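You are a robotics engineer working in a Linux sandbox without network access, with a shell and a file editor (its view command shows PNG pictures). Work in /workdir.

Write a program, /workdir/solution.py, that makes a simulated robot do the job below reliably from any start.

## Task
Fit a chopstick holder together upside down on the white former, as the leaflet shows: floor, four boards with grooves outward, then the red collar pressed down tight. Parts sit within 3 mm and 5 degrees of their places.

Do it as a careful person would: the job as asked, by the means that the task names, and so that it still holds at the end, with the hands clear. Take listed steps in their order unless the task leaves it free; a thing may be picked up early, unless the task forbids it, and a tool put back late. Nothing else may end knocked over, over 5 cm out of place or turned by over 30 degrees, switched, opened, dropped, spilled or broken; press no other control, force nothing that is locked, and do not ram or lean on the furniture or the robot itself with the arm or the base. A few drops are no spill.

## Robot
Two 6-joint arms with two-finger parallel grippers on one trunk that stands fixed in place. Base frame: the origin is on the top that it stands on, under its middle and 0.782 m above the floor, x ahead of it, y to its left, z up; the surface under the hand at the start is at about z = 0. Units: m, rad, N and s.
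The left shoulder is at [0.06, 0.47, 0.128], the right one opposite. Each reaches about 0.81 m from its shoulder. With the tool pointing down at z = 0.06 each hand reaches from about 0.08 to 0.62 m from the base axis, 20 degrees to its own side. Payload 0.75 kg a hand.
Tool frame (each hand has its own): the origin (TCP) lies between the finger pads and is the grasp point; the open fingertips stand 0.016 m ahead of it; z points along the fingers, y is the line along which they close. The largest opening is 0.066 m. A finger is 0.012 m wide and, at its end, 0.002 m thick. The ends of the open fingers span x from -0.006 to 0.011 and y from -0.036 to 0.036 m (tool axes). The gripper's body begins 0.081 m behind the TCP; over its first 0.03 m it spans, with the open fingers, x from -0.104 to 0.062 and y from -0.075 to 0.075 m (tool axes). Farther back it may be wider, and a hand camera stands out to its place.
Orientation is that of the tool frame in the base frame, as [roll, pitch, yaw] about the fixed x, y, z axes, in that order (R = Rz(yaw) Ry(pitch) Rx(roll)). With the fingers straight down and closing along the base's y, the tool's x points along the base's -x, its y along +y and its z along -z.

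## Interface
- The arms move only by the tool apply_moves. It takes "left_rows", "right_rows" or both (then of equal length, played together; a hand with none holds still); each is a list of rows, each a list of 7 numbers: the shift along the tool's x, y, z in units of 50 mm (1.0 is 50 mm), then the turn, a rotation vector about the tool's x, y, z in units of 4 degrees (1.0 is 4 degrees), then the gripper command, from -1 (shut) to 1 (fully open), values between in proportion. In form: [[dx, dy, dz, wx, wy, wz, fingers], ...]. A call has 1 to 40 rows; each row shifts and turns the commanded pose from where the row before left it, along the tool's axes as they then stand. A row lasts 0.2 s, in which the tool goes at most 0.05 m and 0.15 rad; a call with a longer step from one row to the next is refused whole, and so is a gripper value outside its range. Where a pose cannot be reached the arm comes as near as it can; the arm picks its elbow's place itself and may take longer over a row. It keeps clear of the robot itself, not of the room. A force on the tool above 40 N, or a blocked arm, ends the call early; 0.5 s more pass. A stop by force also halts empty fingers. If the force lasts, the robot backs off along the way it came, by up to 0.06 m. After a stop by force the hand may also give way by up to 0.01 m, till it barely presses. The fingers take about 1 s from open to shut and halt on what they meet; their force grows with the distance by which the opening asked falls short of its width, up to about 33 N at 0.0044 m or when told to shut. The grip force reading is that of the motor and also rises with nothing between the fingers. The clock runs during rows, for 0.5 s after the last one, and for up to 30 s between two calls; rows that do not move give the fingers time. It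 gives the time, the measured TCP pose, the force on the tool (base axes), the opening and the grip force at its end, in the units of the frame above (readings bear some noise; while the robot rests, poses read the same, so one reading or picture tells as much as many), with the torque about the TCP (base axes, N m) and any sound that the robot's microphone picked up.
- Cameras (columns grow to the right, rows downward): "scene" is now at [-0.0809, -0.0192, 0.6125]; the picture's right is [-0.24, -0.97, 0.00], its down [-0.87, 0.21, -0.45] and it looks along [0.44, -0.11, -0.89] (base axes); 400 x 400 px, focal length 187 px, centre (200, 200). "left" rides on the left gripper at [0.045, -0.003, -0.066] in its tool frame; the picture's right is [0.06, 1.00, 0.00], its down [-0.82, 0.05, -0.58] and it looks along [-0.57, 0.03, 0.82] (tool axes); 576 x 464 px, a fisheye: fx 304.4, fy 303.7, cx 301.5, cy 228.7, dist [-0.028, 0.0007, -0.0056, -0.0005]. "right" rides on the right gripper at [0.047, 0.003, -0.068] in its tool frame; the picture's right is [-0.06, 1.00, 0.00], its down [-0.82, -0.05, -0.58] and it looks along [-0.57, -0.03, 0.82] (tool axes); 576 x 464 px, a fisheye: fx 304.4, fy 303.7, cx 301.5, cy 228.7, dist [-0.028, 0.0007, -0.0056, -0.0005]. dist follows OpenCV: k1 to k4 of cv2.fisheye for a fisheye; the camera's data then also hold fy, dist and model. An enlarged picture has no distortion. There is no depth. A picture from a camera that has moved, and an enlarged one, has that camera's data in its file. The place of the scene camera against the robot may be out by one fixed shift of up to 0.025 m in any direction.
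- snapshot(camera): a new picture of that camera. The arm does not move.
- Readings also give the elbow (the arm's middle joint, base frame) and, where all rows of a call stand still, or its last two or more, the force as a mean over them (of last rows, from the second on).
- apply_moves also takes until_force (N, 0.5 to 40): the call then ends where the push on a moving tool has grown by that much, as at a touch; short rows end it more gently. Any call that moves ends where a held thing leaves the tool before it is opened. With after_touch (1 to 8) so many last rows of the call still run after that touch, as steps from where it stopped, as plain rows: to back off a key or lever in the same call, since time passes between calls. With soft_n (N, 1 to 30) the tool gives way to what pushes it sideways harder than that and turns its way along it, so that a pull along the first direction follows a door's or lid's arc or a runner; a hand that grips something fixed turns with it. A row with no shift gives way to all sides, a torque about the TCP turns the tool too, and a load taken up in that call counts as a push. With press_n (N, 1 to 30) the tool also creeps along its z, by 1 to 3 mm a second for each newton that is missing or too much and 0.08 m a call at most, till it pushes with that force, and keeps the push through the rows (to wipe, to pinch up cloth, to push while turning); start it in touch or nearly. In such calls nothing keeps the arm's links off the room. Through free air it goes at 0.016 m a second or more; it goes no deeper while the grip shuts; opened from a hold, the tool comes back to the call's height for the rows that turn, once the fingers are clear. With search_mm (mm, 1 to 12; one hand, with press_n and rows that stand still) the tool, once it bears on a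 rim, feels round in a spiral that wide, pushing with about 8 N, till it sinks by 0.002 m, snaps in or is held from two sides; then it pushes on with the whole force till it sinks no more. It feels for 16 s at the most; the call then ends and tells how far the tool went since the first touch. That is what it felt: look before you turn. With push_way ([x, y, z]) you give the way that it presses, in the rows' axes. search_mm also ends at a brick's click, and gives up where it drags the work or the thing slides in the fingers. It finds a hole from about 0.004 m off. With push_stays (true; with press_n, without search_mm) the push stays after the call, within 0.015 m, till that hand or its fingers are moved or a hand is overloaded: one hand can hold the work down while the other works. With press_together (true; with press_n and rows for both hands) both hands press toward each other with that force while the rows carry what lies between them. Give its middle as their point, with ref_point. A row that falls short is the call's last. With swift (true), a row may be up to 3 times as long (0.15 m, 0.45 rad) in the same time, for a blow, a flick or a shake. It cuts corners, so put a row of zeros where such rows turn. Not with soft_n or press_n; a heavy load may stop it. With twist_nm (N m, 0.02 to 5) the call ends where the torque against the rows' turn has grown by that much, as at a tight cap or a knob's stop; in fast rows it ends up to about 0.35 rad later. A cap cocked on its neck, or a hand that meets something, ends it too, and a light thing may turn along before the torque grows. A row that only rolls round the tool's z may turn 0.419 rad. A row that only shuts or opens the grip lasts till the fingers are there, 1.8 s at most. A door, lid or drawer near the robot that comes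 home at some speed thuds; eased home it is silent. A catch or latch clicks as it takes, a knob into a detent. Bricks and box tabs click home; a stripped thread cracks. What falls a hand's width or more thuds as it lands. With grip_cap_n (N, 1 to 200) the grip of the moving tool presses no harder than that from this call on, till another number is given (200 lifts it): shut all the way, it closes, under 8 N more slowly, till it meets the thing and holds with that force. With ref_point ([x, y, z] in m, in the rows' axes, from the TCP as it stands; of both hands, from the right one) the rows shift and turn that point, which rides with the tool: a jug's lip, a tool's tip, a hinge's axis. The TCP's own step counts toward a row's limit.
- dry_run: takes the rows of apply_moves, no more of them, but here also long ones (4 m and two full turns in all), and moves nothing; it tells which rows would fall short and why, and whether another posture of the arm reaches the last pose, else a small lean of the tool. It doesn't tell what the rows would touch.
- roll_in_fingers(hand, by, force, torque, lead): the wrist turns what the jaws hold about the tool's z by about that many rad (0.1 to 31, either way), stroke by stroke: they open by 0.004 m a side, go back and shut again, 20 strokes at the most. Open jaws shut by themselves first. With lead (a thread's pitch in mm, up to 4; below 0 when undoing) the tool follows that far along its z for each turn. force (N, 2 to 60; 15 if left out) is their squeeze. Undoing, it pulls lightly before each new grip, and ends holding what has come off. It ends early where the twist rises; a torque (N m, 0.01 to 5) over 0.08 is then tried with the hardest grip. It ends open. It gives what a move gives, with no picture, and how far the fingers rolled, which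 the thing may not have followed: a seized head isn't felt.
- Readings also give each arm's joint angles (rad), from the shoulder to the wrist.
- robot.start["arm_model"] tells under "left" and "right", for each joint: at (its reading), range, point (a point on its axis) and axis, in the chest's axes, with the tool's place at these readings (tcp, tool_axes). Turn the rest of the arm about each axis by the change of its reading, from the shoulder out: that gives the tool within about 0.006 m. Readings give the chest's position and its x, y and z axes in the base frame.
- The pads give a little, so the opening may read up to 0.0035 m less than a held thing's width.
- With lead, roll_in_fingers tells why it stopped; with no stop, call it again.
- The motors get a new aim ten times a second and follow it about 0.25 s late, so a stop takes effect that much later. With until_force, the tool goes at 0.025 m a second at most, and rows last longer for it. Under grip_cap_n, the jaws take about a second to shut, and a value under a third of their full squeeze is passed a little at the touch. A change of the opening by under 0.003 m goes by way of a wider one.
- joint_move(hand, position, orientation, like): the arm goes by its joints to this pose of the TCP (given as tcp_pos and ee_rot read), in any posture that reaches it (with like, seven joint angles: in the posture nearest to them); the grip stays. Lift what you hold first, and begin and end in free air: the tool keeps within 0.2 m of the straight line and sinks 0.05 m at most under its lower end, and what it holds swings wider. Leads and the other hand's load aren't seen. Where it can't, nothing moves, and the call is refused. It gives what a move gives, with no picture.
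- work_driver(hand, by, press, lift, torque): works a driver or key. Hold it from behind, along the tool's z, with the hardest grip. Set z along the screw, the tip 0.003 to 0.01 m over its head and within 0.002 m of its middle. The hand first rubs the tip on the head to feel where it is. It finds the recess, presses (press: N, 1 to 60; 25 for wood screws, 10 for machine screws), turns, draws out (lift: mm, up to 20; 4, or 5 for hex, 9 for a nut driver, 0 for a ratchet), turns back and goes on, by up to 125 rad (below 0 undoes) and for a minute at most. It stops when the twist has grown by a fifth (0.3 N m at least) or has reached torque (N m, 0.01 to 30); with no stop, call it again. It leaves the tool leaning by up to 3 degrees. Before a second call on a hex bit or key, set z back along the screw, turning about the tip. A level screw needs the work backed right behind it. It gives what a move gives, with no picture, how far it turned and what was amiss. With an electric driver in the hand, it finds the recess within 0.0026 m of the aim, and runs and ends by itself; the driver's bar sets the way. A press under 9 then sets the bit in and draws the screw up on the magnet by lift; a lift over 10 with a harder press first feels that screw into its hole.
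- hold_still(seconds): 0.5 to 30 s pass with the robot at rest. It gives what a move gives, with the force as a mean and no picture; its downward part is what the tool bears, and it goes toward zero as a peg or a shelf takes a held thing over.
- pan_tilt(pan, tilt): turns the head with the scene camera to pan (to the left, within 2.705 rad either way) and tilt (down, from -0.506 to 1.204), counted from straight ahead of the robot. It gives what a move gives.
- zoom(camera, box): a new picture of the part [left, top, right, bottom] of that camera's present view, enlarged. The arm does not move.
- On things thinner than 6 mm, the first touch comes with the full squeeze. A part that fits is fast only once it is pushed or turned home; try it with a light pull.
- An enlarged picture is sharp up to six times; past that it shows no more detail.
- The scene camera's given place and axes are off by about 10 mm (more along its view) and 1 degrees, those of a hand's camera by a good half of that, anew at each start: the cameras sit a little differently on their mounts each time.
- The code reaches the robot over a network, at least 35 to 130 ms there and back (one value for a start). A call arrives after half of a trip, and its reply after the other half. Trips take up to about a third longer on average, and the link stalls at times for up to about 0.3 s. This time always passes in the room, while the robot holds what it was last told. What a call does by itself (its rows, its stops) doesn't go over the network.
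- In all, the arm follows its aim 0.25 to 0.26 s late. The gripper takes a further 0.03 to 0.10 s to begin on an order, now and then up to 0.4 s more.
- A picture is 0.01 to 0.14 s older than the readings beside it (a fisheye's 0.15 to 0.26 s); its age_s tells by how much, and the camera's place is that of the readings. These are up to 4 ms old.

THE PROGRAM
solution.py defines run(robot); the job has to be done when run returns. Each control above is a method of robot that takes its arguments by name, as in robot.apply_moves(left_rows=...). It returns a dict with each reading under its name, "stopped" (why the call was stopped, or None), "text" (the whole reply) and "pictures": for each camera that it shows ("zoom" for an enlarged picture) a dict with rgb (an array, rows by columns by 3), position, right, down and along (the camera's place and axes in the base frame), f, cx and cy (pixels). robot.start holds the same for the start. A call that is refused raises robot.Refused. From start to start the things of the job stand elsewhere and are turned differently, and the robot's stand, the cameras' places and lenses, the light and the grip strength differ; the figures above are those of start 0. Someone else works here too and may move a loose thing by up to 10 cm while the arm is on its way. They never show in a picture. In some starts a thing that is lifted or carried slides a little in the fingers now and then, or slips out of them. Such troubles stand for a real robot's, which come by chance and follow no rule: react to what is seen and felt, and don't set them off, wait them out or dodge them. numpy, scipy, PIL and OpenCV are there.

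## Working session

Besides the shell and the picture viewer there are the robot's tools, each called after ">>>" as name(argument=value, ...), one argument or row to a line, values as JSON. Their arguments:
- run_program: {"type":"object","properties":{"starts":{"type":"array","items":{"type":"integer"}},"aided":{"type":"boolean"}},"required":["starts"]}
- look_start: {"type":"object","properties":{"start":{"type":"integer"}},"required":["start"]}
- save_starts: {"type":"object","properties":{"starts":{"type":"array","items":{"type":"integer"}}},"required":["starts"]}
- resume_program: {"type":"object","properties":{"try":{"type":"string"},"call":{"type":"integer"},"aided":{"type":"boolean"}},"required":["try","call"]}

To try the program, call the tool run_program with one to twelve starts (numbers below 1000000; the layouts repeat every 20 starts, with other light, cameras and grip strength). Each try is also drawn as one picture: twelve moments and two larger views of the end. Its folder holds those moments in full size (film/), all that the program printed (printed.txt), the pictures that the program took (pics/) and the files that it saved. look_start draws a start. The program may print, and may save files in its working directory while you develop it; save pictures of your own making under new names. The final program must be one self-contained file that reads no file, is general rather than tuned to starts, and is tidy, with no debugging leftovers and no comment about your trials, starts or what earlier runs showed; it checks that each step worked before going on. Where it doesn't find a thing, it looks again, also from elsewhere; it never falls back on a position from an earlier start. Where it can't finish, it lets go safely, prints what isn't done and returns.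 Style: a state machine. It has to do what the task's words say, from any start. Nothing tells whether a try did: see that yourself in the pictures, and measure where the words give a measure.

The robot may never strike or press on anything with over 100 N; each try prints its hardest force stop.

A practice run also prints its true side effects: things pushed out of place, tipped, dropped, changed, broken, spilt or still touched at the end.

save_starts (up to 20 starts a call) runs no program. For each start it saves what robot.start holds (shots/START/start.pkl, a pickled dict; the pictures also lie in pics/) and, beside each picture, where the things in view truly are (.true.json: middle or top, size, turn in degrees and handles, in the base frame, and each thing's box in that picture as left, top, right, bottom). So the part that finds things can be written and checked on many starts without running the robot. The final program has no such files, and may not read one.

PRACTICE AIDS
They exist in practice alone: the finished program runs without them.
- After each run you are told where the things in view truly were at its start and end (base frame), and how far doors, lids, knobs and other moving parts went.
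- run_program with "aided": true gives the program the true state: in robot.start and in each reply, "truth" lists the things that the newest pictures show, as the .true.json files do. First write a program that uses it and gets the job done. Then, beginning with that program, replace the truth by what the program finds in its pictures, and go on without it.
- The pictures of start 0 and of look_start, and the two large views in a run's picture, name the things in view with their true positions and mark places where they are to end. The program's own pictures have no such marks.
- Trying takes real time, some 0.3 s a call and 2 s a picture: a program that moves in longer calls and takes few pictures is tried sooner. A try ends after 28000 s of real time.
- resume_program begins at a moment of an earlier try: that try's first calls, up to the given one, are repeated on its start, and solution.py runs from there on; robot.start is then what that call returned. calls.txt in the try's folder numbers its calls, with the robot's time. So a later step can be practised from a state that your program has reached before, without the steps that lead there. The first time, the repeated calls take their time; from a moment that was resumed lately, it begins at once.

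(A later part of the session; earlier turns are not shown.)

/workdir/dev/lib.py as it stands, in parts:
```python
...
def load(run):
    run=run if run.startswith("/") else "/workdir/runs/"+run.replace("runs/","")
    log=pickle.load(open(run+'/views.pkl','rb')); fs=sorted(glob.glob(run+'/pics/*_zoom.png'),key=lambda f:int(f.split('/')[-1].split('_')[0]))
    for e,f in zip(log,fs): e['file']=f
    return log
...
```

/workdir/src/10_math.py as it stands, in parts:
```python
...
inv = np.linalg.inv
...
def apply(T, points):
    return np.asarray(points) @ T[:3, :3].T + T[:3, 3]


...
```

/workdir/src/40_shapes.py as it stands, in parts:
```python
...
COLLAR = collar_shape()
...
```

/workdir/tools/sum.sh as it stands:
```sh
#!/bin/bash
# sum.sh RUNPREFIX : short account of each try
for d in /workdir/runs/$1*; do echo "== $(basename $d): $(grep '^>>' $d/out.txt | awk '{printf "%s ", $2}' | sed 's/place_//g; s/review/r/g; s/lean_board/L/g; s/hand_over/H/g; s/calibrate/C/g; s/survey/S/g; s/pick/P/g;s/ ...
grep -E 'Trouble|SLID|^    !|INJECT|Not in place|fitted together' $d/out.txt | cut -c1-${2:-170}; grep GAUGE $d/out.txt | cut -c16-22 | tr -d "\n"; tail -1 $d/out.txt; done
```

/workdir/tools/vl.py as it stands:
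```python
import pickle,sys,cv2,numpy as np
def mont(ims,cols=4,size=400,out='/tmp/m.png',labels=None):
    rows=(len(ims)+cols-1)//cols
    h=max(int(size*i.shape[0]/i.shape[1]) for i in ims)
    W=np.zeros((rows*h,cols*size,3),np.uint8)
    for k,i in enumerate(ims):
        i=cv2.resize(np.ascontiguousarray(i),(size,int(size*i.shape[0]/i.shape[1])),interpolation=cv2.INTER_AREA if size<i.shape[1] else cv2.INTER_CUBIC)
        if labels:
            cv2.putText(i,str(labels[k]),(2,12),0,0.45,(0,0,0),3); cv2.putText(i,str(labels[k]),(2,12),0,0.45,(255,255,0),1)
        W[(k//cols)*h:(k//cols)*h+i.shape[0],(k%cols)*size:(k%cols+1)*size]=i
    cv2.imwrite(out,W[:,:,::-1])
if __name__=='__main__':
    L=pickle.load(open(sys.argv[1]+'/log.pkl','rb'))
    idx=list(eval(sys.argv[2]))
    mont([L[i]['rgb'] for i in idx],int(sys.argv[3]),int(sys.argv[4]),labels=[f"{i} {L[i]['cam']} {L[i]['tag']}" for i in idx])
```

>>> run_program(
  starts=[304,306,310,311,312,313,314,315,316,317,318,319],
)

```text
start 304: the program ran to its end; ended at 656 s after 461 calls; force stops 0; side effects: none; picture: runs/031_start304/film.png
truly, at the start (base frame, m): narrow side board middle [0.255, 0.092, 0.068], turned -85.0 degrees; narrow side board middle [0.429, -0.315, 0.068], turned -90.0 degrees; wide side board middle [0.414, 0.107, 0.068], turned -85.0 degrees; wide side board middle [0.335, 0.099, 0.068], turned -85.0 degrees; floor piece middle [0.289, 0.0, 0.028], turned -85.0 degrees; clamping collar middle [0.221, -0.328, 0.018], turned 0.0 degrees; gluing former middle [0.325, -0.15, 0.06], turned -90.0 degrees; rough wooden holder middle [0.285, 0.27, 0.032], turned -160.0 degrees; parts board middle [0.334, 0.054, 0.014], turned -85.0 degrees; rough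 wooden holder middle [0.37, 0.29, 0.032], turned -162.0 degrees; holder leaflet middle [0.621, -0.084, 0.133], turned -87.0 degrees; rough wooden holder middle [0.455, 0.315, 0.032], turned -157.0 degrees; parts board middle [0.345, -0.35, 0.014], turned -90.0 degrees; rough wooden holder middle [0.58, 0.25, 0.059], turned -62.0 degrees; rough wooden holder middle [0.525, -0.381, 0.059], turned -82.0 degrees; rough wooden holder middle [0.35, 0.44, 0.032], turned -110.0 degrees
truly, at the end (base frame, m): narrow side board middle [0.325, -0.121, 0.073], turned 180.0 degrees; narrow side board middle [0.325, -0.179, 0.073], turned 0.0 degrees; wide side board middle [0.354, -0.15, 0.073], turned 90.0 degrees; wide side board middle [0.296, -0.15, 0.073], turned -90.0 degrees; floor piece middle [0.325, -0.15, 0.116], turned -90.0 degrees; clamping collar middle [0.325, -0.15, 0.07], turned -90.0 degrees; rough wooden holder middle [0.35, 0.44, 0.032], turned -110.0 degrees; grinder switch middle [0.448, -0.596, 0.068], slid to -0.0 (shut 0.0, open 0.012); rough wooden holder middle [0.285, 0.27, 0.032], turned -160.0 degrees; speed dial middle [0.339, -0.618, 0.025], turned to 90.0 degrees (shut 0.0, open 180.0); rough wooden holder middle [0.37, 0.29, 0.032], turned -162.0 degrees; angle grinder middle [0.414, -0.587, 0.034], turned -4.0 degrees; hand brush middle [0.32, 0.63, 0.039], turned -82.0 degrees; parts board middle [0.345, -0.35, 0.014], turned -90.0 degrees; rough wooden holder middle [0.455, 0.315, 0.032], turned -157.0 degrees; mounted sanding disc middle [0.535, -0.522, 0.05], turned -4.0 degrees
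truly, parts that move: grinder switch slides from 0 (shut) to 12 (open) mm: -0 at the start, -0 to -0 on the way, -0 at the end; sanding pad turns from 0 (shut) to 360 (open) degrees: -0 at the start, -0 to -0 on the way, -0 at the end; speed dial turns from 0 (shut) to 180 (open) degrees: 90 at the start, 90 to 90 on the way, 90 at the end

start 306: the program ran to its end; ended at 742 s after 479 calls; force stops 0; side effects: none; picture: runs/031_start306/film.png
truly, at the start (base frame, m): narrow side board middle [0.224, 0.21, 0.068], turned -92.0 degrees; narrow side board middle [0.398, -0.247, 0.068], turned -93.0 degrees; wide side board middle [0.384, 0.203, 0.068], turned -92.0 degrees; wide side board middle [0.304, 0.207, 0.068], turned -92.0 degrees; floor piece middle [0.246, 0.114, 0.028], turned -92.0 degrees; clamping collar middle [0.215, -0.359, 0.017], turned 171.0 degrees; gluing former middle [0.325, -0.05, 0.06], turned -90.0 degrees; rough wooden holder middle [0.285, 0.37, 0.032], turned -160.0 degrees; rough wooden holder middle [0.37, 0.39, 0.032], turned -162.0 degrees; parts board middle [0.298, 0.162, 0.014], turned -92.0 degrees; holder leaflet middle [0.549, 0.073, 0.133], turned -92.0 degrees; rough wooden holder middle [0.455, 0.415, 0.032], turned -157.0 degrees; parts board middle [0.312, -0.278, 0.014], turned -93.0 degrees; rough wooden holder middle [0.35, 0.54, 0.032], turned -110.0 degrees; rough wooden holder middle [0.58, 0.35, 0.059], turned -62.0 degrees; rough wooden holder middle [0.525, -0.281, 0.059], turned -82.0 degrees
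truly, at the end (base frame, m): narrow side board middle [0.325, -0.021, 0.073], turned -180.0 degrees; narrow side board middle [0.325, -0.079, 0.073], turned 0.0 degrees; wide side board middle [0.354, -0.05, 0.073], turned 90.0 degrees; wide side board middle [0.296, -0.05, 0.073], turned -90.0 degrees; floor piece middle [0.325, -0.05, 0.116], turned -90.0 degrees; clamping collar middle [0.325, -0.05, 0.071], turned 90.0 degrees; rough wooden holder middle [0.285, 0.37, 0.032], turned -160.0 degrees; speed dial middle [0.339, -0.518, 0.025], turned to 90.0 degrees (shut 0.0, open 180.0); grinder switch middle [0.448, -0.496, 0.068], slid to -0.0 (shut 0.0, open 0.012); rough wooden holder middle [0.37, 0.39, 0.032], turned -162.0 degrees; angle grinder middle [0.414, -0.487, 0.034], turned -4.0 degrees; rough wooden holder middle [0.35, 0.54, 0.032], turned -110.0 degrees; rough wooden holder middle [0.455, 0.415, 0.032], turned -157.0 degrees; sanding pad middle [0.535, -0.432, 0.049], turned to -0.0 degrees (shut 0.0, open 360.0); mounted sanding disc middle [0.535, -0.422, 0.05], turned -4.0 degrees; parts board middle [0.312, -0.278, 0.014], turned -93.0 degrees
truly, parts that move: sanding pad turns from 0 (shut) to 360 (open) degrees: -0 at the start, -0 to -0 on the way, -0 at the end; grinder switch slides from 0 (shut) to 12 (open) mm: -0 at the start, -0 to -0 on the way, -0 at the end; speed dial turns from 0 (shut) to 180 (open) degrees: 90 at the start, 90 to 90 on the way, 90 at the end

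start 310: the program ran to its end; ended at 779 s after 546 calls; force stops 0; side effects: none; picture: runs/031_start310/film.png
truly, at the start (base frame, m): narrow side board middle [0.241, 0.103, 0.068], turned -88.0 degrees; narrow side board middle [0.426, -0.333, 0.068], turned -94.0 degrees; wide side board middle [0.401, 0.109, 0.068], turned -88.0 degrees; wide side board middle [0.321, 0.106, 0.068], turned -88.0 degrees; floor piece middle [0.27, 0.009, 0.028], turned -88.0 degrees; clamping collar middle [0.285, -0.34, 0.018], turned 82.0 degrees; gluing former middle [0.325, -0.15, 0.06], turned -90.0 degrees; rough wooden holder middle [0.285, 0.27, 0.032], turned -160.0 degrees; rough wooden holder middle [0.37, 0.29, 0.032], turned -162.0 degrees; parts board middle [0.318, 0.061, 0.014], turned -88.0 degrees; rough wooden holder middle [0.455, 0.315, 0.032], turned -157.0 degrees; holder leaflet middle [0.599, -0.035, 0.133], turned -93.0 degrees; rough wooden holder middle [0.58, 0.25, 0.059], turned -62.0 degrees; rough wooden holder middle [0.35, 0.44, 0.032], turned -110.0 degrees; parts board middle [0.339, -0.361, 0.014], turned -94.0 degrees; rough wooden holder middle [0.525, -0.381, 0.059], turned -82.0 degrees
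truly, at the end (base frame, m): narrow side board middle [0.325, -0.121, 0.073], turned 180.0 degrees; narrow side board middle [0.325, -0.179, 0.073], turned 0.0 degrees; wide side board middle [0.354, -0.15, 0.073], turned 90.0 degrees; wide side board middle [0.296, -0.15, 0.073], turned -90.0 degrees; floor piece middle [0.325, -0.15, 0.116], turned -90.0 degrees; clamping collar middle [0.325, -0.15, 0.07], turned 90.0 degrees; rough wooden holder middle [0.35, 0.44, 0.032], turned -110.0 degrees; grinder switch middle [0.448, -0.596, 0.068], slid to -0.0 (shut 0.0, open 0.012); rough wooden holder middle [0.285, 0.27, 0.032], turned -160.0 degrees; speed dial middle [0.339, -0.618, 0.025], turned to 90.0 degrees (shut 0.0, open 180.0); rough wooden holder middle [0.37, 0.29, 0.032], turned -162.0 degrees; angle grinder middle [0.414, -0.587, 0.034], turned -4.0 degrees; hand brush middle [0.32, 0.63, 0.039], turned -82.0 degrees; parts board middle [0.339, -0.361, 0.014], turned -94.0 degrees; rough wooden holder middle [0.455, 0.315, 0.032], turned -157.0 degrees; mounted sanding disc middle [0.535, -0.522, 0.05], turned -4.0 degrees
truly, parts that move: grinder switch slides from 0 (shut) to 12 (open) mm: -0 at the start, -0 to -0 on the way, -0 at the end; sanding pad turns from 0 (shut) to 360 (open) degrees: -0 at the start, -0 to -0 on the way, -0 at the end; speed dial turns from 0 (shut) to 180 (open) degrees: 90 at the start, 90 to 90 on the way, 90 at the end

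start 311: the program ran to its end; ended at 699 s after 465 calls; force stops 0; side effects: none; picture: runs/031_start311/film.png
truly, at the start (base frame, m): narrow side board middle [0.265, 0.116, 0.068], turned -88.0 degrees; narrow side board middle [0.4, -0.321, 0.068], turned -86.0 degrees; wide side board middle [0.425, 0.122, 0.068], turned -88.0 degrees; wide side board middle [0.345, 0.119, 0.068], turned -88.0 degrees; floor piece middle [0.295, 0.022, 0.028], turned -88.0 degrees; clamping collar middle [0.315, -0.34, 0.018], turned 95.0 degrees; gluing former middle [0.325, -0.15, 0.06], turned -90.0 degrees; parts board middle [0.343, 0.074, 0.014], turned -88.0 degrees; rough wooden holder middle [0.285, 0.27, 0.032], turned -160.0 degrees; rough wooden holder middle [0.37, 0.29, 0.032], turned -162.0 degrees; holder leaflet middle [0.601, -0.11, 0.133], turned -90.0 degrees; parts board middle [0.319, -0.362, 0.014], turned -86.0 degrees; rough wooden holder middle [0.455, 0.315, 0.032], turned -157.0 degrees; rough wooden holder middle [0.58, 0.25, 0.059], turned -62.0 degrees; rough wooden holder middle [0.525, -0.381, 0.059], turned -82.0 degrees; rough wooden holder middle [0.35, 0.44, 0.032], turned -110.0 degrees
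truly, at the end (base frame, m): narrow side board middle [0.325, -0.121, 0.073], turned 180.0 degrees; narrow side board middle [0.325, -0.179, 0.073], turned 0.0 degrees; wide side board middle [0.354, -0.15, 0.073], turned 90.0 degrees; wide side board middle [0.296, -0.15, 0.073], turned -90.0 degrees; floor piece middle [0.325, -0.15, 0.116], turned -90.0 degrees; clamping collar middle [0.325, -0.15, 0.071], turned 90.0 degrees; rough wooden holder middle [0.35, 0.44, 0.032], turned -110.0 degrees; grinder switch middle [0.448, -0.596, 0.068], slid to -0.0 (shut 0.0, open 0.012); rough wooden holder middle [0.285, 0.27, 0.032], turned -160.0 degrees; speed dial middle [0.339, -0.618, 0.025], turned to 90.0 degrees (shut 0.0, open 180.0); rough wooden holder middle [0.37, 0.29, 0.032], turned -162.0 degrees; angle grinder middle [0.414, -0.587, 0.034], turned -4.0 degrees; hand brush middle [0.32, 0.63, 0.039], turned -82.0 degrees; parts board middle [0.319, -0.362, 0.014], turned -86.0 degrees; rough wooden holder middle [0.455, 0.315, 0.032], turned -157.0 degrees; mounted sanding disc middle [0.535, -0.522, 0.05], turned -4.0 degrees
truly, parts that move: grinder switch slides from 0 (shut) to 12 (open) mm: -0 at the start, -0 to -0 on the way, -0 at the end; sanding pad turns from 0 (shut) to 360 (open) degrees: -0 at the start, -0 to -0 on the way, -0 at the end; speed dial turns from 0 (shut) to 180 (open) degrees: 90 at the start, 90 to 90 on the way, 90 at the end

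start 312: the program ran to its end; ended at 655 s after 425 calls; force stops 0; side effects: none; picture: runs/031_start312/film.png
truly, at the start (base frame, m): narrow side board middle [0.214, 0.17, 0.068], turned -90.0 degrees; narrow side board middle [0.355, -0.295, 0.068], turned -89.0 degrees; wide side board middle [0.374, 0.171, 0.068], turned -90.0 degrees; wide side board middle [0.294, 0.171, 0.068], turned -90.0 degrees; floor piece middle [0.24, 0.075, 0.028], turned -90.0 degrees; clamping collar middle [0.122, -0.278, 0.016], turned -174.0 degrees; gluing former middle [0.275, -0.1, 0.06], turned -90.0 degrees; holder leaflet middle [0.566, -0.026, 0.133], turned -87.0 degrees; parts board middle [0.29, 0.126, 0.014], turned -90.0 degrees; rough wooden holder middle [0.235, 0.32, 0.032], turned -160.0 degrees; rough wooden holder middle [0.32, 0.34, 0.032], turned -162.0 degrees; rough wooden holder middle [0.475, -0.331, 0.059], turned -82.0 degrees; parts board middle [0.271, -0.331, 0.014], turned -89.0 degrees; rough wooden holder middle [0.405, 0.365, 0.032], turned -157.0 degrees; rough wooden holder middle [0.53, 0.3, 0.059], turned -62.0 degrees; rough wooden holder middle [0.3, 0.49, 0.032], turned -110.0 degrees
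truly, at the end (base frame, m): narrow side board middle [0.275, -0.071, 0.073], turned 180.0 degrees; narrow side board middle [0.275, -0.129, 0.073], turned 0.0 degrees; wide side board middle [0.304, -0.1, 0.073], turned 90.0 degrees; wide side board middle [0.246, -0.1, 0.073], turned -90.0 degrees; floor piece middle [0.275, -0.1, 0.116], turned -90.0 degrees; clamping collar middle [0.275, -0.1, 0.071], turned -90.0 degrees; grinder switch middle [0.398, -0.546, 0.068], slid to -0.0 (shut 0.0, open 0.012); rough wooden holder middle [0.32, 0.34, 0.032], turned -162.0 degrees; rough wooden holder middle [0.3, 0.49, 0.032], turned -110.0 degrees; rough wooden holder middle [0.235, 0.32, 0.032], turned -160.0 degrees; speed dial middle [0.289, -0.568, 0.025], turned to 90.0 degrees (shut 0.0, open 180.0); angle grinder middle [0.364, -0.537, 0.034], turned -4.0 degrees; rough wooden holder middle [0.405, 0.365, 0.032], turned -157.0 degrees; sanding pad middle [0.485, -0.483, 0.049], turned to -0.0 degrees (shut 0.0, open 360.0); mounted sanding disc middle [0.485, -0.472, 0.05], turned -4.0 degrees; parts board middle [0.271, -0.331, 0.014], turned -89.0 degrees
truly, parts that move: grinder switch slides from 0 (shut) to 12 (open) mm: -0 at the start, -0 to -0 on the way, -0 at the end; sanding pad turns from 0 (shut) to 360 (open) degrees: -0 at the start, -0 to -0 on the way, -0 at the end; speed dial turns from 0 (shut) to 180 (open) degrees: 90 at the start, 90 to 90 on the way, 90 at the end

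start 313: the program ran to its end; ended at 630 s after 426 calls; force stops 0; side effects: none; picture: runs/031_start313/film.png
truly, at the start (base frame, m): narrow side board middle [0.285, 0.118, 0.068], turned -95.0 degrees; narrow side board middle [0.432, -0.316, 0.068], turned -92.0 degrees; wide side board middle [0.444, 0.103, 0.068], turned -95.0 degrees; wide side board middle [0.364, 0.111, 0.068], turned -95.0 degrees; floor piece middle [0.301, 0.021, 0.028], turned -95.0 degrees; clamping collar middle [0.274, -0.418, 0.018], turned -17.0 degrees; gluing former middle [0.325, -0.15, 0.06], turned -90.0 degrees; rough wooden holder middle [0.285, 0.27, 0.032], turned -160.0 degrees; rough wooden holder middle [0.37, 0.29, 0.032], turned -162.0 degrees; parts board middle [0.355, 0.066, 0.014], turned -95.0 degrees; rough wooden holder middle [0.455, 0.315, 0.032], turned -157.0 degrees; holder leaflet middle [0.612, -0.098, 0.133], turned -89.0 degrees; parts board middle [0.346, -0.347, 0.014], turned -92.0 degrees; rough wooden holder middle [0.58, 0.25, 0.059], turned -62.0 degrees; rough wooden holder middle [0.35, 0.44, 0.032], turned -110.0 degrees; rough wooden holder middle [0.525, -0.381, 0.059], turned -82.0 degrees
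truly, at the end (base frame, m): narrow side board middle [0.325, -0.121, 0.073], turned 180.0 degrees; narrow side board middle [0.325, -0.179, 0.073], turned 0.0 degrees; wide side board middle [0.354, -0.15, 0.073], turned 90.0 degrees; wide side board middle [0.296, -0.15, 0.073], turned -90.0 degrees; floor piece middle [0.325, -0.15, 0.116], turned -90.0 degrees; clamping collar middle [0.325, -0.15, 0.071], turned 90.0 degrees; rough wooden holder middle [0.35, 0.44, 0.032], turned -110.0 degrees; rough wooden holder middle [0.285, 0.27, 0.032], turned -160.0 degrees; grinder switch middle [0.448, -0.596, 0.068], slid to -0.0 (shut 0.0, open 0.012); speed dial middle [0.339, -0.618, 0.025], turned to 90.0 degrees (shut 0.0, open 180.0); rough wooden holder middle [0.37, 0.29, 0.032], turned -162.0 degrees; angle grinder middle [0.414, -0.587, 0.034], turned -4.0 degrees; hand brush middle [0.32, 0.63, 0.039], turned -82.0 degrees; parts board middle [0.346, -0.348, 0.014], turned -92.0 degrees; rough wooden holder middle [0.455, 0.315, 0.032], turned -157.0 degrees; mounted sanding disc middle [0.535, -0.522, 0.05], turned -4.0 degrees
truly, parts that move: grinder switch slides from 0 (shut) to 12 (open) mm: -0 at the start, -0 to -0 on the way, -0 at the end; sanding pad turns from 0 (shut) to 360 (open) degrees: -0 at the start, -0 to -0 on the way, -0 at the end; speed dial turns from 0 (shut) to 180 (open) degrees: 90 at the start, 90 to 90 on the way, 90 at the end

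start 314: the program ran to its end; ended at 754 s after 487 calls; force stops 0; side effects: none; picture: runs/031_start314/film.png
truly, at the start (base frame, m): narrow side board middle [0.252, 0.145, 0.068], turned -91.0 degrees; narrow side board middle [0.383, -0.263, 0.068], turned -90.0 degrees; wide side board middle [0.412, 0.142, 0.068], turned -91.0 degrees; wide side board middle [0.332, 0.144, 0.068], turned -91.0 degrees; floor piece middle [0.276, 0.05, 0.028], turned -91.0 degrees; clamping collar middle [0.175, -0.264, 0.018], turned -83.0 degrees; gluing former middle [0.275, -0.1, 0.06], turned -90.0 degrees; rough wooden holder middle [0.32, 0.34, 0.032], turned -162.0 degrees; rough wooden holder middle [0.235, 0.32, 0.032], turned -160.0 degrees; rough wooden holder middle [0.405, 0.365, 0.032], turned -157.0 degrees; holder leaflet middle [0.57, -0.015, 0.133], turned -92.0 degrees; rough wooden holder middle [0.53, 0.3, 0.059], turned -62.0 degrees; parts board middle [0.327, 0.099, 0.014], turned -91.0 degrees; parts board middle [0.299, -0.298, 0.014], turned -90.0 degrees; rough wooden holder middle [0.3, 0.49, 0.032], turned -110.0 degrees; rough wooden holder middle [0.475, -0.331, 0.059], turned -82.0 degrees
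truly, at the end (base frame, m): narrow side board middle [0.275, -0.071, 0.073], turned 180.0 degrees; narrow side board middle [0.275, -0.129, 0.073], turned 0.0 degrees; wide side board middle [0.304, -0.1, 0.073], turned 90.0 degrees; wide side board middle [0.246, -0.1, 0.073], turned -90.0 degrees; floor piece middle [0.275, -0.1, 0.116], turned -90.0 degrees; clamping collar middle [0.275, -0.1, 0.07], turned -90.0 degrees; grinder switch middle [0.398, -0.546, 0.068], slid to -0.0 (shut 0.0, open 0.012); rough wooden holder middle [0.32, 0.34, 0.032], turned -162.0 degrees; rough wooden holder middle [0.235, 0.32, 0.032], turned -160.0 degrees; speed dial middle [0.289, -0.568, 0.025], turned to 90.0 degrees (shut 0.0, open 180.0); rough wooden holder middle [0.3, 0.49, 0.032], turned -110.0 degrees; angle grinder middle [0.364, -0.537, 0.034], turned -4.0 degrees; rough wooden holder middle [0.405, 0.365, 0.032], turned -157.0 degrees; sanding pad middle [0.485, -0.483, 0.049], turned to -0.0 degrees (shut 0.0, open 360.0); mounted sanding disc middle [0.485, -0.472, 0.05], turned -4.0 degrees; hand brush middle [0.27, 0.68, 0.039], turned -82.0 degrees
truly, parts that move: grinder switch slides from 0 (shut) to 12 (open) mm: -0 at the start, -0 to -0 on the way, -0 at the end; sanding pad turns from 0 (shut) to 360 (open) degrees: -0 at the start, -0 to -0 on the way, -0 at the end; speed dial turns from 0 (shut) to 180 (open) degrees: 90 at the start, 90 to 90 on the way, 90 at the end

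start 315: the program ran to its end; ended at 633 s after 426 calls; force stops 0; side effects: none; picture: runs/031_start315/film.png
truly, at the start (base frame, m): narrow side board middle [0.258, 0.145, 0.068], turned -89.0 degrees; narrow side board middle [0.372, -0.289, 0.068], turned -88.0 degrees; wide side board middle [0.418, 0.147, 0.068], turned -89.0 degrees; wide side board middle [0.338, 0.146, 0.068], turned -89.0 degrees; floor piece middle [0.284, 0.05, 0.028], turned -89.0 degrees; clamping collar middle [0.217, -0.362, 0.018], turned 78.0 degrees; gluing former middle [0.325, -0.1, 0.06], turned -90.0 degrees; rough wooden holder middle [0.285, 0.32, 0.032], turned -160.0 degrees; parts board middle [0.334, 0.101, 0.014], turned -89.0 degrees; holder leaflet middle [0.616, -0.056, 0.133], turned -94.0 degrees; rough wooden holder middle [0.37, 0.34, 0.032], turned -162.0 degrees; parts board middle [0.289, -0.328, 0.014], turned -88.0 degrees; rough wooden holder middle [0.525, -0.331, 0.059], turned -82.0 degrees; rough wooden holder middle [0.455, 0.365, 0.032], turned -157.0 degrees; rough wooden holder middle [0.58, 0.3, 0.059], turned -62.0 degrees; rough wooden holder middle [0.35, 0.49, 0.032], turned -110.0 degrees
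truly, at the end (base frame, m): narrow side board middle [0.325, -0.071, 0.073], turned 180.0 degrees; narrow side board middle [0.325, -0.129, 0.073], turned 0.0 degrees; wide side board middle [0.354, -0.1, 0.073], turned 90.0 degrees; wide side board middle [0.296, -0.1, 0.073], turned -90.0 degrees; floor piece middle [0.325, -0.1, 0.116], turned -90.0 degrees; clamping collar middle [0.325, -0.1, 0.071], turned -90.0 degrees; grinder switch middle [0.448, -0.546, 0.068], slid to -0.0 (shut 0.0, open 0.012); rough wooden holder middle [0.285, 0.32, 0.032], turned -160.0 degrees; speed dial middle [0.339, -0.568, 0.025], turned to 90.0 degrees (shut 0.0, open 180.0); rough wooden holder middle [0.35, 0.49, 0.032], turned -110.0 degrees; rough wooden holder middle [0.37, 0.34, 0.032], turned -162.0 degrees; angle grinder middle [0.414, -0.537, 0.034], turned -4.0 degrees; rough wooden holder middle [0.455, 0.365, 0.032], turned -157.0 degrees; parts board middle [0.289, -0.328, 0.014], turned -88.0 degrees; sanding pad middle [0.535, -0.483, 0.049], turned to -0.0 degrees (shut 0.0, open 360.0); mounted sanding disc middle [0.535, -0.472, 0.05], turned -4.0 degrees
truly, parts that move: grinder switch slides from 0 (shut) to 12 (open) mm: -0 at the start, -0 to -0 on the way, -0 at the end; sanding pad turns from 0 (shut) to 360 (open) degrees: -0 at the start, -0 to -0 on the way, -0 at the end; speed dial turns from 0 (shut) to 180 (open) degrees: 90 at the start, 90 to 90 on the way, 90 at the end

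start 316: the program ran to its end; ended at 692 s after 437 calls; force stops 0; side effects: none; picture: runs/031_start316/film.png
truly, at the start (base frame, m): narrow side board middle [0.243, 0.083, 0.068], turned -88.0 degrees; narrow side board middle [0.42, -0.333, 0.068], turned -90.0 degrees; wide side board middle [0.402, 0.088, 0.068], turned -88.0 degrees; wide side board middle [0.323, 0.085, 0.068], turned -88.0 degrees; floor piece middle [0.271, -0.012, 0.028], turned -88.0 degrees; clamping collar middle [0.22, -0.373, 0.018], turned 108.0 degrees; gluing former middle [0.325, -0.15, 0.06], turned -90.0 degrees; rough wooden holder middle [0.285, 0.27, 0.032], turned -160.0 degrees; rough wooden holder middle [0.37, 0.29, 0.032], turned -162.0 degrees; parts board middle [0.319, 0.04, 0.014], turned -88.0 degrees; holder leaflet middle [0.6, -0.107, 0.133], turned -86.0 degrees; rough wooden holder middle [0.455, 0.315, 0.032], turned -157.0 degrees; parts board middle [0.335, -0.368, 0.014], turned -90.0 degrees; rough wooden holder middle [0.58, 0.25, 0.059], turned -62.0 degrees; rough wooden holder middle [0.525, -0.381, 0.059], turned -82.0 degrees; rough wooden holder middle [0.35, 0.44, 0.032], turned -110.0 degrees
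truly, at the end (base frame, m): narrow side board middle [0.325, -0.121, 0.073], turned 180.0 degrees; narrow side board middle [0.325, -0.179, 0.073], turned 0.0 degrees; wide side board middle [0.354, -0.15, 0.073], turned 90.0 degrees; wide side board middle [0.296, -0.15, 0.073], turned -90.0 degrees; floor piece middle [0.325, -0.15, 0.116], turned -90.0 degrees; clamping collar middle [0.325, -0.15, 0.071], turned 90.0 degrees; rough wooden holder middle [0.35, 0.44, 0.032], turned -110.0 degrees; grinder switch middle [0.448, -0.596, 0.068], slid to -0.0 (shut 0.0, open 0.012); rough wooden holder middle [0.285, 0.27, 0.032], turned -160.0 degrees; speed dial middle [0.339, -0.618, 0.025], turned to 90.0 degrees (shut 0.0, open 180.0); rough wooden holder middle [0.37, 0.29, 0.032], turned -162.0 degrees; angle grinder middle [0.414, -0.587, 0.034], turned -4.0 degrees; hand brush middle [0.32, 0.63, 0.039], turned -82.0 degrees; parts board middle [0.335, -0.368, 0.014], turned -90.0 degrees; rough wooden holder middle [0.455, 0.315, 0.032], turned -157.0 degrees; mounted sanding disc middle [0.535, -0.522, 0.05], turned -4.0 degrees
truly, parts that move: grinder switch slides from 0 (shut) to 12 (open) mm: -0 at the start, -0 to -0 on the way, -0 at the end; sanding pad turns from 0 (shut) to 360 (open) degrees: -0 at the start, -0 to -0 on the way, -0 at the end; speed dial turns from 0 (shut) to 180 (open) degrees: 90 at the start, 90 to 90 on the way, 90 at the end

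start 317: the program ran to its end; ended at 721 s after 506 calls; force stops 0; side effects: none; picture: runs/031_start317/film.png
truly, at the start (base frame, m): narrow side board middle [0.303, 0.099, 0.068], turned -86.0 degrees; narrow side board middle [0.402, -0.343, 0.068], turned -93.0 degrees; wide side board middle [0.463, 0.109, 0.068], turned -86.0 degrees; wide side board middle [0.383, 0.104, 0.068], turned -86.0 degrees; floor piece middle [0.334, 0.006, 0.028], turned -86.0 degrees; clamping collar middle [0.222, -0.384, 0.018], turned 121.0 degrees; rough wooden holder middle [0.285, 0.27, 0.032], turned -160.0 degrees; parts board middle [0.381, 0.059, 0.014], turned -86.0 degrees; rough wooden holder middle [0.37, 0.29, 0.032], turned -162.0 degrees; gluing former middle [0.325, -0.15, 0.06], turned -90.0 degrees; rough wooden holder middle [0.455, 0.315, 0.032], turned -157.0 degrees; rough wooden holder middle [0.58, 0.25, 0.059], turned -62.0 degrees; rough wooden holder middle [0.35, 0.44, 0.032], turned -110.0 degrees; holder leaflet middle [0.623, -0.06, 0.133], turned -90.0 degrees; parts board middle [0.316, -0.374, 0.014], turned -93.0 degrees; wood chip middle [0.595, 0.379, 0.003], turned -12.0 degrees
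truly, at the end (base frame, m): narrow side board middle [0.325, -0.179, 0.073], turned 0.0 degrees; narrow side board middle [0.325, -0.121, 0.073], turned -180.0 degrees; wide side board middle [0.354, -0.15, 0.073], turned 90.0 degrees; wide side board middle [0.296, -0.15, 0.073], turned -90.0 degrees; floor piece middle [0.325, -0.15, 0.116], turned -90.0 degrees; clamping collar middle [0.325, -0.15, 0.071], turned 90.0 degrees; rough wooden holder middle [0.35, 0.44, 0.032], turned -110.0 degrees; grinder switch middle [0.448, -0.596, 0.068], slid to -0.0 (shut 0.0, open 0.012); speed dial middle [0.339, -0.618, 0.025], turned to 90.0 degrees (shut 0.0, open 180.0); rough wooden holder middle [0.285, 0.27, 0.032], turned -160.0 degrees; rough wooden holder middle [0.37, 0.29, 0.032], turned -162.0 degrees; angle grinder middle [0.414, -0.587, 0.034], turned -4.0 degrees; parts board middle [0.316, -0.374, 0.014], turned -93.0 degrees; hand brush middle [0.32, 0.63, 0.039], turned -82.0 degrees; rough wooden holder middle [0.455, 0.315, 0.032], turned -157.0 degrees; mounted sanding disc middle [0.535, -0.522, 0.05], turned -4.0 degrees
truly, parts that move: grinder switch slides from 0 (shut) to 12 (open) mm: -0 at the start, -0 to -0 on the way, -0 at the end; sanding pad turns from 0 (shut) to 360 (open) degrees: -0 at the start, -0 to -0 on the way, -0 at the end; speed dial turns from 0 (shut) to 180 (open) degrees: 90 at the start, 90 to 90 on the way, 90 at the end

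start 318: the program ran to its end; ended at 582 s after 395 calls; force stops 0; side effects: none; picture: runs/031_start318/film.png
truly, at the start (base frame, m): narrow side board middle [0.234, 0.161, 0.068], turned -93.0 degrees; narrow side board middle [0.357, -0.299, 0.068], turned -98.0 degrees; wide side board middle [0.394, 0.153, 0.068], turned -93.0 degrees; wide side board middle [0.314, 0.157, 0.068], turned -93.0 degrees; floor piece middle [0.254, 0.065, 0.028], turned -93.0 degrees; clamping collar middle [0.165, -0.304, 0.018], turned 28.0 degrees; gluing former middle [0.275, -0.1, 0.06], turned -90.0 degrees; rough wooden holder middle [0.32, 0.34, 0.032], turned -162.0 degrees; rough wooden holder middle [0.235, 0.32, 0.032], turned -160.0 degrees; rough wooden holder middle [0.405, 0.365, 0.032], turned -157.0 degrees; holder leaflet middle [0.565, -0.035, 0.133], turned -89.0 degrees; parts board middle [0.307, 0.112, 0.014], turned -93.0 degrees; rough wooden holder middle [0.53, 0.3, 0.059], turned -62.0 degrees; rough wooden holder middle [0.3, 0.49, 0.032], turned -110.0 degrees; wood chip middle [0.49, 0.444, 0.004], turned 108.0 degrees; rough wooden holder middle [0.475, -0.331, 0.059], turned -82.0 degrees
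truly, at the end (base frame, m): narrow side board middle [0.275, -0.071, 0.073], turned 180.0 degrees; narrow side board middle [0.275, -0.129, 0.073], turned 0.0 degrees; wide side board middle [0.304, -0.1, 0.073], turned 90.0 degrees; wide side board middle [0.246, -0.1, 0.073], turned -90.0 degrees; floor piece middle [0.275, -0.1, 0.116], turned -90.0 degrees; clamping collar middle [0.275, -0.1, 0.071], turned -90.0 degrees; grinder switch middle [0.398, -0.546, 0.068], slid to -0.0 (shut 0.0, open 0.012); rough wooden holder middle [0.32, 0.34, 0.032], turned -162.0 degrees; rough wooden holder middle [0.235, 0.32, 0.032], turned -160.0 degrees; angle grinder middle [0.364, -0.537, 0.034], turned -4.0 degrees; rough wooden holder middle [0.3, 0.49, 0.032], turned -110.0 degrees; speed dial middle [0.289, -0.568, 0.025], turned to 90.0 degrees (shut 0.0, open 180.0); rough wooden holder middle [0.405, 0.365, 0.032], turned -157.0 degrees; mounted sanding disc middle [0.485, -0.472, 0.05], turned -4.0 degrees; sanding pad middle [0.485, -0.483, 0.049], turned to -0.0 degrees (shut 0.0, open 360.0); rough wooden holder middle [0.475, -0.331, 0.059], turned -82.0 degrees
truly, parts that move: grinder switch slides from 0 (shut) to 12 (open) mm: -0 at the start, -0 to -0 on the way, -0 at the end; sanding pad turns from 0 (shut) to 360 (open) degrees: -0 at the start, -0 to -0 on the way, -0 at the end; speed dial turns from 0 (shut) to 180 (open) degrees: 90 at the start, 90 to 90 on the way, 90 at the end

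start 319: the program ran to its end; ended at 697 s after 459 calls; force stops 0; side effects: none; picture: runs/031_start319/film.png
truly, at the start (base frame, m): narrow side board middle [0.304, 0.053, 0.068], turned -93.0 degrees; narrow side board middle [0.426, -0.359, 0.068], turned -87.0 degrees; wide side board middle [0.464, 0.043, 0.068], turned -93.0 degrees; wide side board middle [0.384, 0.048, 0.068], turned -93.0 degrees; floor piece middle [0.324, -0.044, 0.028], turned -93.0 degrees; clamping collar middle [0.264, -0.466, 0.018], turned -124.0 degrees; gluing former middle [0.325, -0.2, 0.06], turned -90.0 degrees; parts board middle [0.377, 0.003, 0.014], turned -93.0 degrees; rough wooden holder middle [0.285, 0.22, 0.032], turned -160.0 degrees; rough wooden holder middle [0.37, 0.24, 0.032], turned -162.0 degrees; parts board middle [0.343, -0.398, 0.014], turned -87.0 degrees; rough wooden holder middle [0.455, 0.265, 0.032], turned -157.0 degrees; holder leaflet middle [0.624, -0.148, 0.133], turned -92.0 degrees; rough wooden holder middle [0.58, 0.2, 0.059], turned -62.0 degrees; rough wooden holder middle [0.525, -0.431, 0.059], turned -82.0 degrees; rough wooden holder middle [0.35, 0.39, 0.032], turned -110.0 degrees
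truly, at the end (base frame, m): narrow side board middle [0.325, -0.171, 0.073], turned 180.0 degrees; narrow side board middle [0.325, -0.229, 0.073], turned 0.0 degrees; wide side board middle [0.354, -0.2, 0.073], turned 90.0 degrees; wide side board middle [0.296, -0.2, 0.073], turned -90.0 degrees; floor piece middle [0.325, -0.2, 0.116], turned -90.0 degrees; clamping collar middle [0.325, -0.2, 0.07], turned 90.0 degrees; rough wooden holder middle [0.35, 0.39, 0.032], turned -110.0 degrees; hand brush middle [0.32, 0.58, 0.039], turned -82.0 degrees; parts board middle [0.343, -0.398, 0.014], turned -87.0 degrees; rough wooden holder middle [0.285, 0.22, 0.032], turned -160.0 degrees; speed dial middle [0.339, -0.668, 0.025], turned to 90.0 degrees (shut 0.0, open 180.0); rough wooden holder middle [0.37, 0.24, 0.032], turned -162.0 degrees; angle grinder middle [0.414, -0.637, 0.034], turned -4.0 degrees; rough wooden holder middle [0.525, -0.431, 0.059], turned -82.0 degrees; mounted sanding disc middle [0.535, -0.572, 0.05], turned -4.0 degrees; rough wooden holder middle [0.455, 0.265, 0.032], turned -157.0 degrees
truly, parts that move: grinder switch slides from 0 (shut) to 12 (open) mm: -0 at the start, -0 to -0 on the way, -0 at the end; sanding pad turns from 0 (shut) to 360 (open) degrees: -0 at the start, -0 to -0 on the way, -0 at the end; speed dial turns from 0 (shut) to 180 (open) degrees: 90 at the start, 90 to 90 on the way, 90 at the end
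```

```bash
cd /workdir && cp -r src /tmp/src_after_031 && bash tools/sum.sh 031 150
```

```text
== 031_start304: C S P floor r P board r L r P H board r L r P H board r L r P H board r L r P collar r G press r G finish 
The holder is fitted together.
 72.09  70.29 cpu 44 s, 129 pictures
== 031_start306: C S P floor r P board r L r P H board r L r P H board r L r L r P H board r L r L r P collar r G press r G finish 
   SLID WIDE pic 60 [5.15 0.17 0.01] [ 0.01 -3.07 -0.28] tips now [ 0.42  0.2  72.59]
The holder is fitted together.
 72.07  71.06 cpu 47 s, 121 pictures
== 031_start310: C S P floor r P REC r S P board r L r S P H board r L r S P H board r L r S P H board r L r L r S P collar r G press r G finish 
    ! call 98 right at [421.3 -339.6 162.2 | 7.1 174.3 -0.7] ["right joints allow a turn about the tool's z of: [2.443, -3.491]", 'stopped in row 7 (r
Trouble in PICK: stopped in row 7 (right hand): the held thing left the tool; the commanded pose is now the measured one
   SLID WIDE pic 119 [-0.38  0.07  9.89] [ 0.12  0.07 -0.19] tips now [  1.53   0.03 110.31]
The holder is fitted together.
 71.74  70.56 cpu 74 s, 187 pictures
== 031_start311: C S P floor r P board r P H board r P H board r L r L r P H board r L r L r P REC r P S P collar r G press r G finish 
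   SLID NARROW pic 51 [-0.09  0.05  3.12] [ 0.16 -0.01  0.05] tips now [-5.92  0.12 75.36]
   SLID WIDE pic 66 [-0.07  0.05  6.52] [ 0.05 -0.13  0.18] tips now [-6.04  0.09 79.84]
   SLID WIDE pic 85 [-0.04  0.09  4.07] [ 0.42 -0.02 -0.05] tips now [-4.78  0.07 76.36]
Trouble in PICK: the part is not where it was
The holder is fitted together.
 71.74  70.19 cpu 52 s, 136 pictures
== 031_start312: C S P floor r P board r L r P H board r L r P H board r L r P H board r L r P collar r G press r G finish 
The holder is fitted together.
 71.09  71.15 cpu 40 s, 115 pictures
== 031_start313: C S P floor r P board r L r P H board r L r P H board r L r P H board r L r P collar r G press r G finish 
The holder is fitted together.
 71.72  70.84 cpu 43 s, 121 pictures
== 031_start314: C S P floor r P board r L r P H board r P H board r L r L r P H board r L r L r L r P REC r P S P collar r G press r G finish 
   SLID FLOOR pic 30 [-0.73  0.16  4.85] [-0.74  0.34  0.78] tips now [-1.12 -0.09  1.2 ]
   SLID WIDE pic 80 [0.1  0.12 3.69] [ 0.52 -0.07 -0.34] tips now [-3.93 -0.03 75.28]
   SLID WIDE pic 85 [-0.2  -0.11  4.82] [-0.12  0.42 -0.  ] tips now [  1.49  -0.09 109.46]
Trouble in PICK: the part is not where it was
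The holder is fitted together.
 71.80  71.02 cpu 51 s, 129 pictures
== 031_start315: C S P floor r P board r P H board r L r P H board r L r P H board r L r L r P collar r G press r G finish 
   SLID COLLAR pic 98 [-1.05  0.09 -0.64] [ 0.04 -2.62 -0.03] tips now [60.55 -0.    3.07]
The holder is fitted together.
 72.11  71.06 cpu 44 s, 122 pictures
== 031_start316: C S P floor r P board r L r P H board r L r P H board r L r P H board r L r L r L r P collar r G press r G finish 
   SLID FLOOR pic 30 [-0.76  0.12  2.93] [ 0.26 -0.44  1.09] tips now [-1.11  0.07 -0.34]
   SLID NARROW pic 53 [-0.14  0.06  4.48] [ 0.4   0.39 -0.25] tips now [  1.97   0.15 104.3 ]
   SLID WIDE pic 62 [-1.55  0.72  3.49] [0.18 1.13 0.12] tips now [-7.38  0.03 74.47]
The holder is fitted together.
 72.04  70.89 cpu 47 s, 123 pictures
== 031_start317: C S P floor r P H board r P S P board r L r P H board r L r P H board r L r L r L r P collar r G press r G finish 
   SLID FLOOR pic 38 [-2.15  0.42  0.61] [ 0.75 -0.68  2.29] tips now [-3.06 -0.06 -0.59]
   SLID NARROW pic 47 [ 0.01 -0.01  6.72] [-0.54 -0.12 -0.16] tips now [-5.97  0.03 78.26]
   SLID WIDE pic 92 [-0.92 -0.27  6.22] [-0.3  -0.26  0.38] tips now [-5.76  0.08 78.08]
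   SLID WIDE pic 110 [-0.15  0.1   4.6 ] [-0.29 -0.08  0.01] tips now [-5.72  0.05 76.3 ]
The holder is fitted together.
 71.83  70.49 cpu 57 s, 154 pictures
== 031_start318: C S P floor r P board r L r P H board r P H board r L r P H board r P collar r G press r G finish 
   SLID WIDE pic 77 [-0.03  0.02  4.88] [-0.17 -0.1  -0.15] tips now [-5.75  0.1  77.23]
The holder is fitted together.
 71.16  70.60 cpu 41 s, 112 pictures
== 031_start319: C S P floor r P board r L r P H board r L r P H board r L r P H board r L r P collar r G press r G finish 
   SLID WIDE pic 92 [-0.13 -0.04  4.41] [0.23 0.42 0.01] tips now [  0.89   0.02 103.95]
The holder is fitted together.
 71.45  70.71 cpu 44 s, 127 pictures
```

```bash
cd /workdir/dev && cat gauge.py | head -20; cat > /tmp/g2.py <<'EOF'
import sys; sys.path.insert(0,'/workdir/dev')
from lib import *
TR={304:70,306:71,310:70,311:71,312:71,313:71,314:70,315:71,316:71,317:71,318:71,319:70}
for r in sorted(glob.glob('/workdir/runs/03[01]_*')+glob.glob('/workdir/runs/02[789]_*')):
    if not glob.glob(r+'/views.pkl'): continue
    log=load(r); out=[]; sc=[]
    for k,e in enumerate(log):
        if e['tag']=='gauge_collar':
            F,C=[f['pose']@f['in_camera'] for f in e['fits']]
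            if log[k-1]['tag']!=e['tag']: out.append('| G%s'%[round(t['centre'][2]*1e3) for t in e['truth'] if 'collar' in t['name']])
            out.append('%.1f'%(apply(inv(F)@C,COLLAR.middle)[2]*1e3))
        if e['tag']=='press_collar':
            f=e['fits'][0]; z=apply(inv(e['former'])@f['pose']@f['in_camera'],COLLAR.middle)[2]*1e3
            if log[k-1]['tag']!=e['tag']: out.append('| S %.2f'%z); z0=z; f0=e['state']['right_ft_force'][2]
            if log[k+1]['tag']!=e['tag']: out.append('%.2f (%.2f, %.1f N)'%(z,z0-z,e['state']['right_ft_force'][2]-f0))
    print(r[-12:-9],r[-3:],TR.get(int(r[-3:]),''),' '.join(out))
EOF
python3 /tmp/g2.py; for s in 311 314 317; do grep LOOSE ../runs/031_start$s/out.txt | cut -c1-520; done
```

```text
import sys; sys.path.insert(0,'/workdir/dev')
from lib import *
steps=leaflet_steps(); CORE=joined([(FORMER,np.eye(4))]+[(s.kind.shape,s.seat) for s in steps[:-1]]); seat=steps[-1].seat
rows=[]
for r in sorted(glob.glob('/workdir/runs/0[1-9][0-9]_*')):
    if r[-12:-9] not in sys.argv[1] and r[-11:-8] not in sys.argv[1] and r[-10:-7] not in sys.argv[1] or not glob.glob(r+'/views.pkl'): continue
    out=[]; z=[]
    for e in load(r):
        if e['tag']!='gauge_collar': continue
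        v=view_of(e); v.masked=np.unpackbits(e['fits'][0]['mask'])[:v.masked.size].reshape(v.masked.shape)
        core=v.find(CORE,e['fits'][0]['expected'],spread(2,.6))
        f=v.find(COLLAR,core.pose@seat,eval(sys.argv[2]),[(CORE,core.pose)])
        z.append(apply(inv(core.pose)@f.pose,COLLAR.middle)[2]*1e3)
        out.append('%.2f'%z[-1]); rows.append((core.support,f.support))
        if len(z)%2==0: out.append(''.join('(%d)'%round(t['centre'][2]*1e3) for t in e['truth'] if 'collar' in t['name'])+'|')
    if out: print(r.split('/')[-1].replace('_start',' '),*out,flush=True)
print(np.min(rows,0),np.mean(rows,0))
027 309  
028 309  71.8 71.2 | G[71] 71.2 70.2
029 201  
029 208  
029 209  | G[72] 71.9 73.0 | S 72.24 70.31 (1.93, 9.6 N) | G[70] 69.8 69.7
029 219  | G[72] 71.5 71.3 | S 72.11 71.43 (0.69, 4.7 N) | G[71] 70.7 70.7
030 201  | G[72] 71.7 72.0 71.5 | S 72.35 71.23 (1.12, 6.3 N) | G[71] 70.2 70.9 70.3
030 203  
030 208  | G[72] 71.7 71.6 71.2 | S 72.47 71.37 (1.11, 5.9 N) | G[71] 70.6 70.8 70.6
030 216  | G[72] 71.5 72.2 71.6 | S 71.75 70.93 (0.82, 4.1 N) | G[71] 70.9 71.1 71.2 | S 70.87 70.52 (0.34, 6.8 N) | G[70] 70.2 70.7 70.0
031 304 70 | G[] 72.1 72.1 70.9 | S 71.76 70.43 (1.32, 8.8 N) | G[] 70.0 71.4 70.3
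031 306 71 | G[] 72.1 72.4 71.7 | S 72.40 71.36 (1.04, 5.7 N) | G[] 71.1 71.3 70.5
031 310 70 | G[] 71.7 71.6 72.1 | S 71.70 70.67 (1.03, 6.6 N) | G[] 70.6 70.5 71.1
031 311 71 | G[] 71.6 72.2 71.7 | S 72.10 71.04 (1.07, 6.3 N) | G[] 70.2 71.0 70.2
031 312 71 | G[] 71.1 71.6 70.6 | S 71.64 71.34 (0.30, 1.3 N) | G[] 71.1 71.6 70.7
031 313 71 | G[] 71.8 71.7 70.8 | S 72.03 71.07 (0.96, 3.3 N) | G[] 70.8 71.1 70.3
031 314 70 | G[] 71.8 71.8 71.3 | S 72.18 71.13 (1.05, 5.3 N) | G[] 71.0 71.3 70.4
031 315 71 | G[] 72.1 72.2 71.5 | S 72.42 71.32 (1.10, 5.6 N) | G[] 71.1 71.1 70.4
031 316 71 | G[] 72.0 72.2 71.5 | S 72.17 71.16 (1.01, 4.9 N) | G[] 70.9 71.0 70.2
031 317 71 | G[] 71.8 72.1 71.4 | S 71.62 70.68 (0.94, 6.6 N) | G[] 70.1 71.0 70.5
031 318 71 | G[] 70.9 71.8 71.2 | S 72.25 71.80 (0.44, 4.0 N) | G[] 70.5 71.3 70.6
031 319 70 | G[] 71.4 71.5 71.4 | S 71.37 70.59 (0.78, 7.3 N) | G[] 70.1 70.9 70.7
   LOOSE [('FLOOR', '[291.6 21.9 26.0 | 0.2 -0.3 1.8]', False), ('NARROW', '[264.9 117.2 8.4 | 0.3 0.2 -178.2]', False), ('NARROW', '[396.0 -324.3 9.0 | 0.5 -0.1 -176.2]', False), ('WIDE', '[345.1 119.6 9.2 | 0.6 0.2 -178.2]', False), ('WIDE', '[425.7 122.1 9.2 | 0.7 0.1 -178.2]', False), ('COLLAR', '[307.8 -340.7 10.8 | -0.1 -0.2 94.7]', False)]
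   LOOSE [('COLLAR', '[257.0 -358.2 10.9 | -0.2 -0.2 95.6]', False)]
   LOOSE [('FLOOR', '[276.5 52.2 25.4 | 0.4 -0.0 -0.5]', False), ('NARROW', '[254.0 148.7 8.0 | 0.0 -0.2 179.3]', False), ('NARROW', '[388.1 -261.3 8.5 | 0.5 -0.3 -179.8]', False), ('WIDE', '[334.1 147.7 8.4 | -0.3 -0.4 179.5]', False), ('WIDE', '[414.5 146.6 8.2 | -0.5 -0.3 179.5]', False), ('COLLAR', '[179.4 -263.1 9.9 | -8.3 -7.6 96.9]', True)]
   LOOSE [('COLLAR', '[115.6 -258.0 4.8 | 0.8 0.0 91.3]', False)]
   LOOSE [('FLOOR', '[326.8 9.6 26.0 | -0.0 -0.3 3.7]', False), ('NARROW', '[296.3 103.6 9.5 | 0.4 0.1 -176.2]', False), ('WIDE', '[376.8 108.9 9.8 | 0.6 0.2 -176.1]', False), ('WIDE', '[455.8 113.5 11.8 | 1.1 -0.1 -176.3]', False), ('COLLAR', '[212.9 -381.9 11.5 | -0.3 -0.2 121.5]', False)]
   LOOSE [('NARROW', '[397.4 -343.3 8.2 | -0.3 0.1 176.9]', False), ('WIDE', '[376.2 109.3 10.5 | 0.6 0.1 -176.4]', False), ('WIDE', '[456.0 114.0 11.5 | 1.0 -0.1 -176.5]', False), ('COLLAR', '[213.0 -382.0 11.4 | -0.3 -0.2 121.5]', False)]
```

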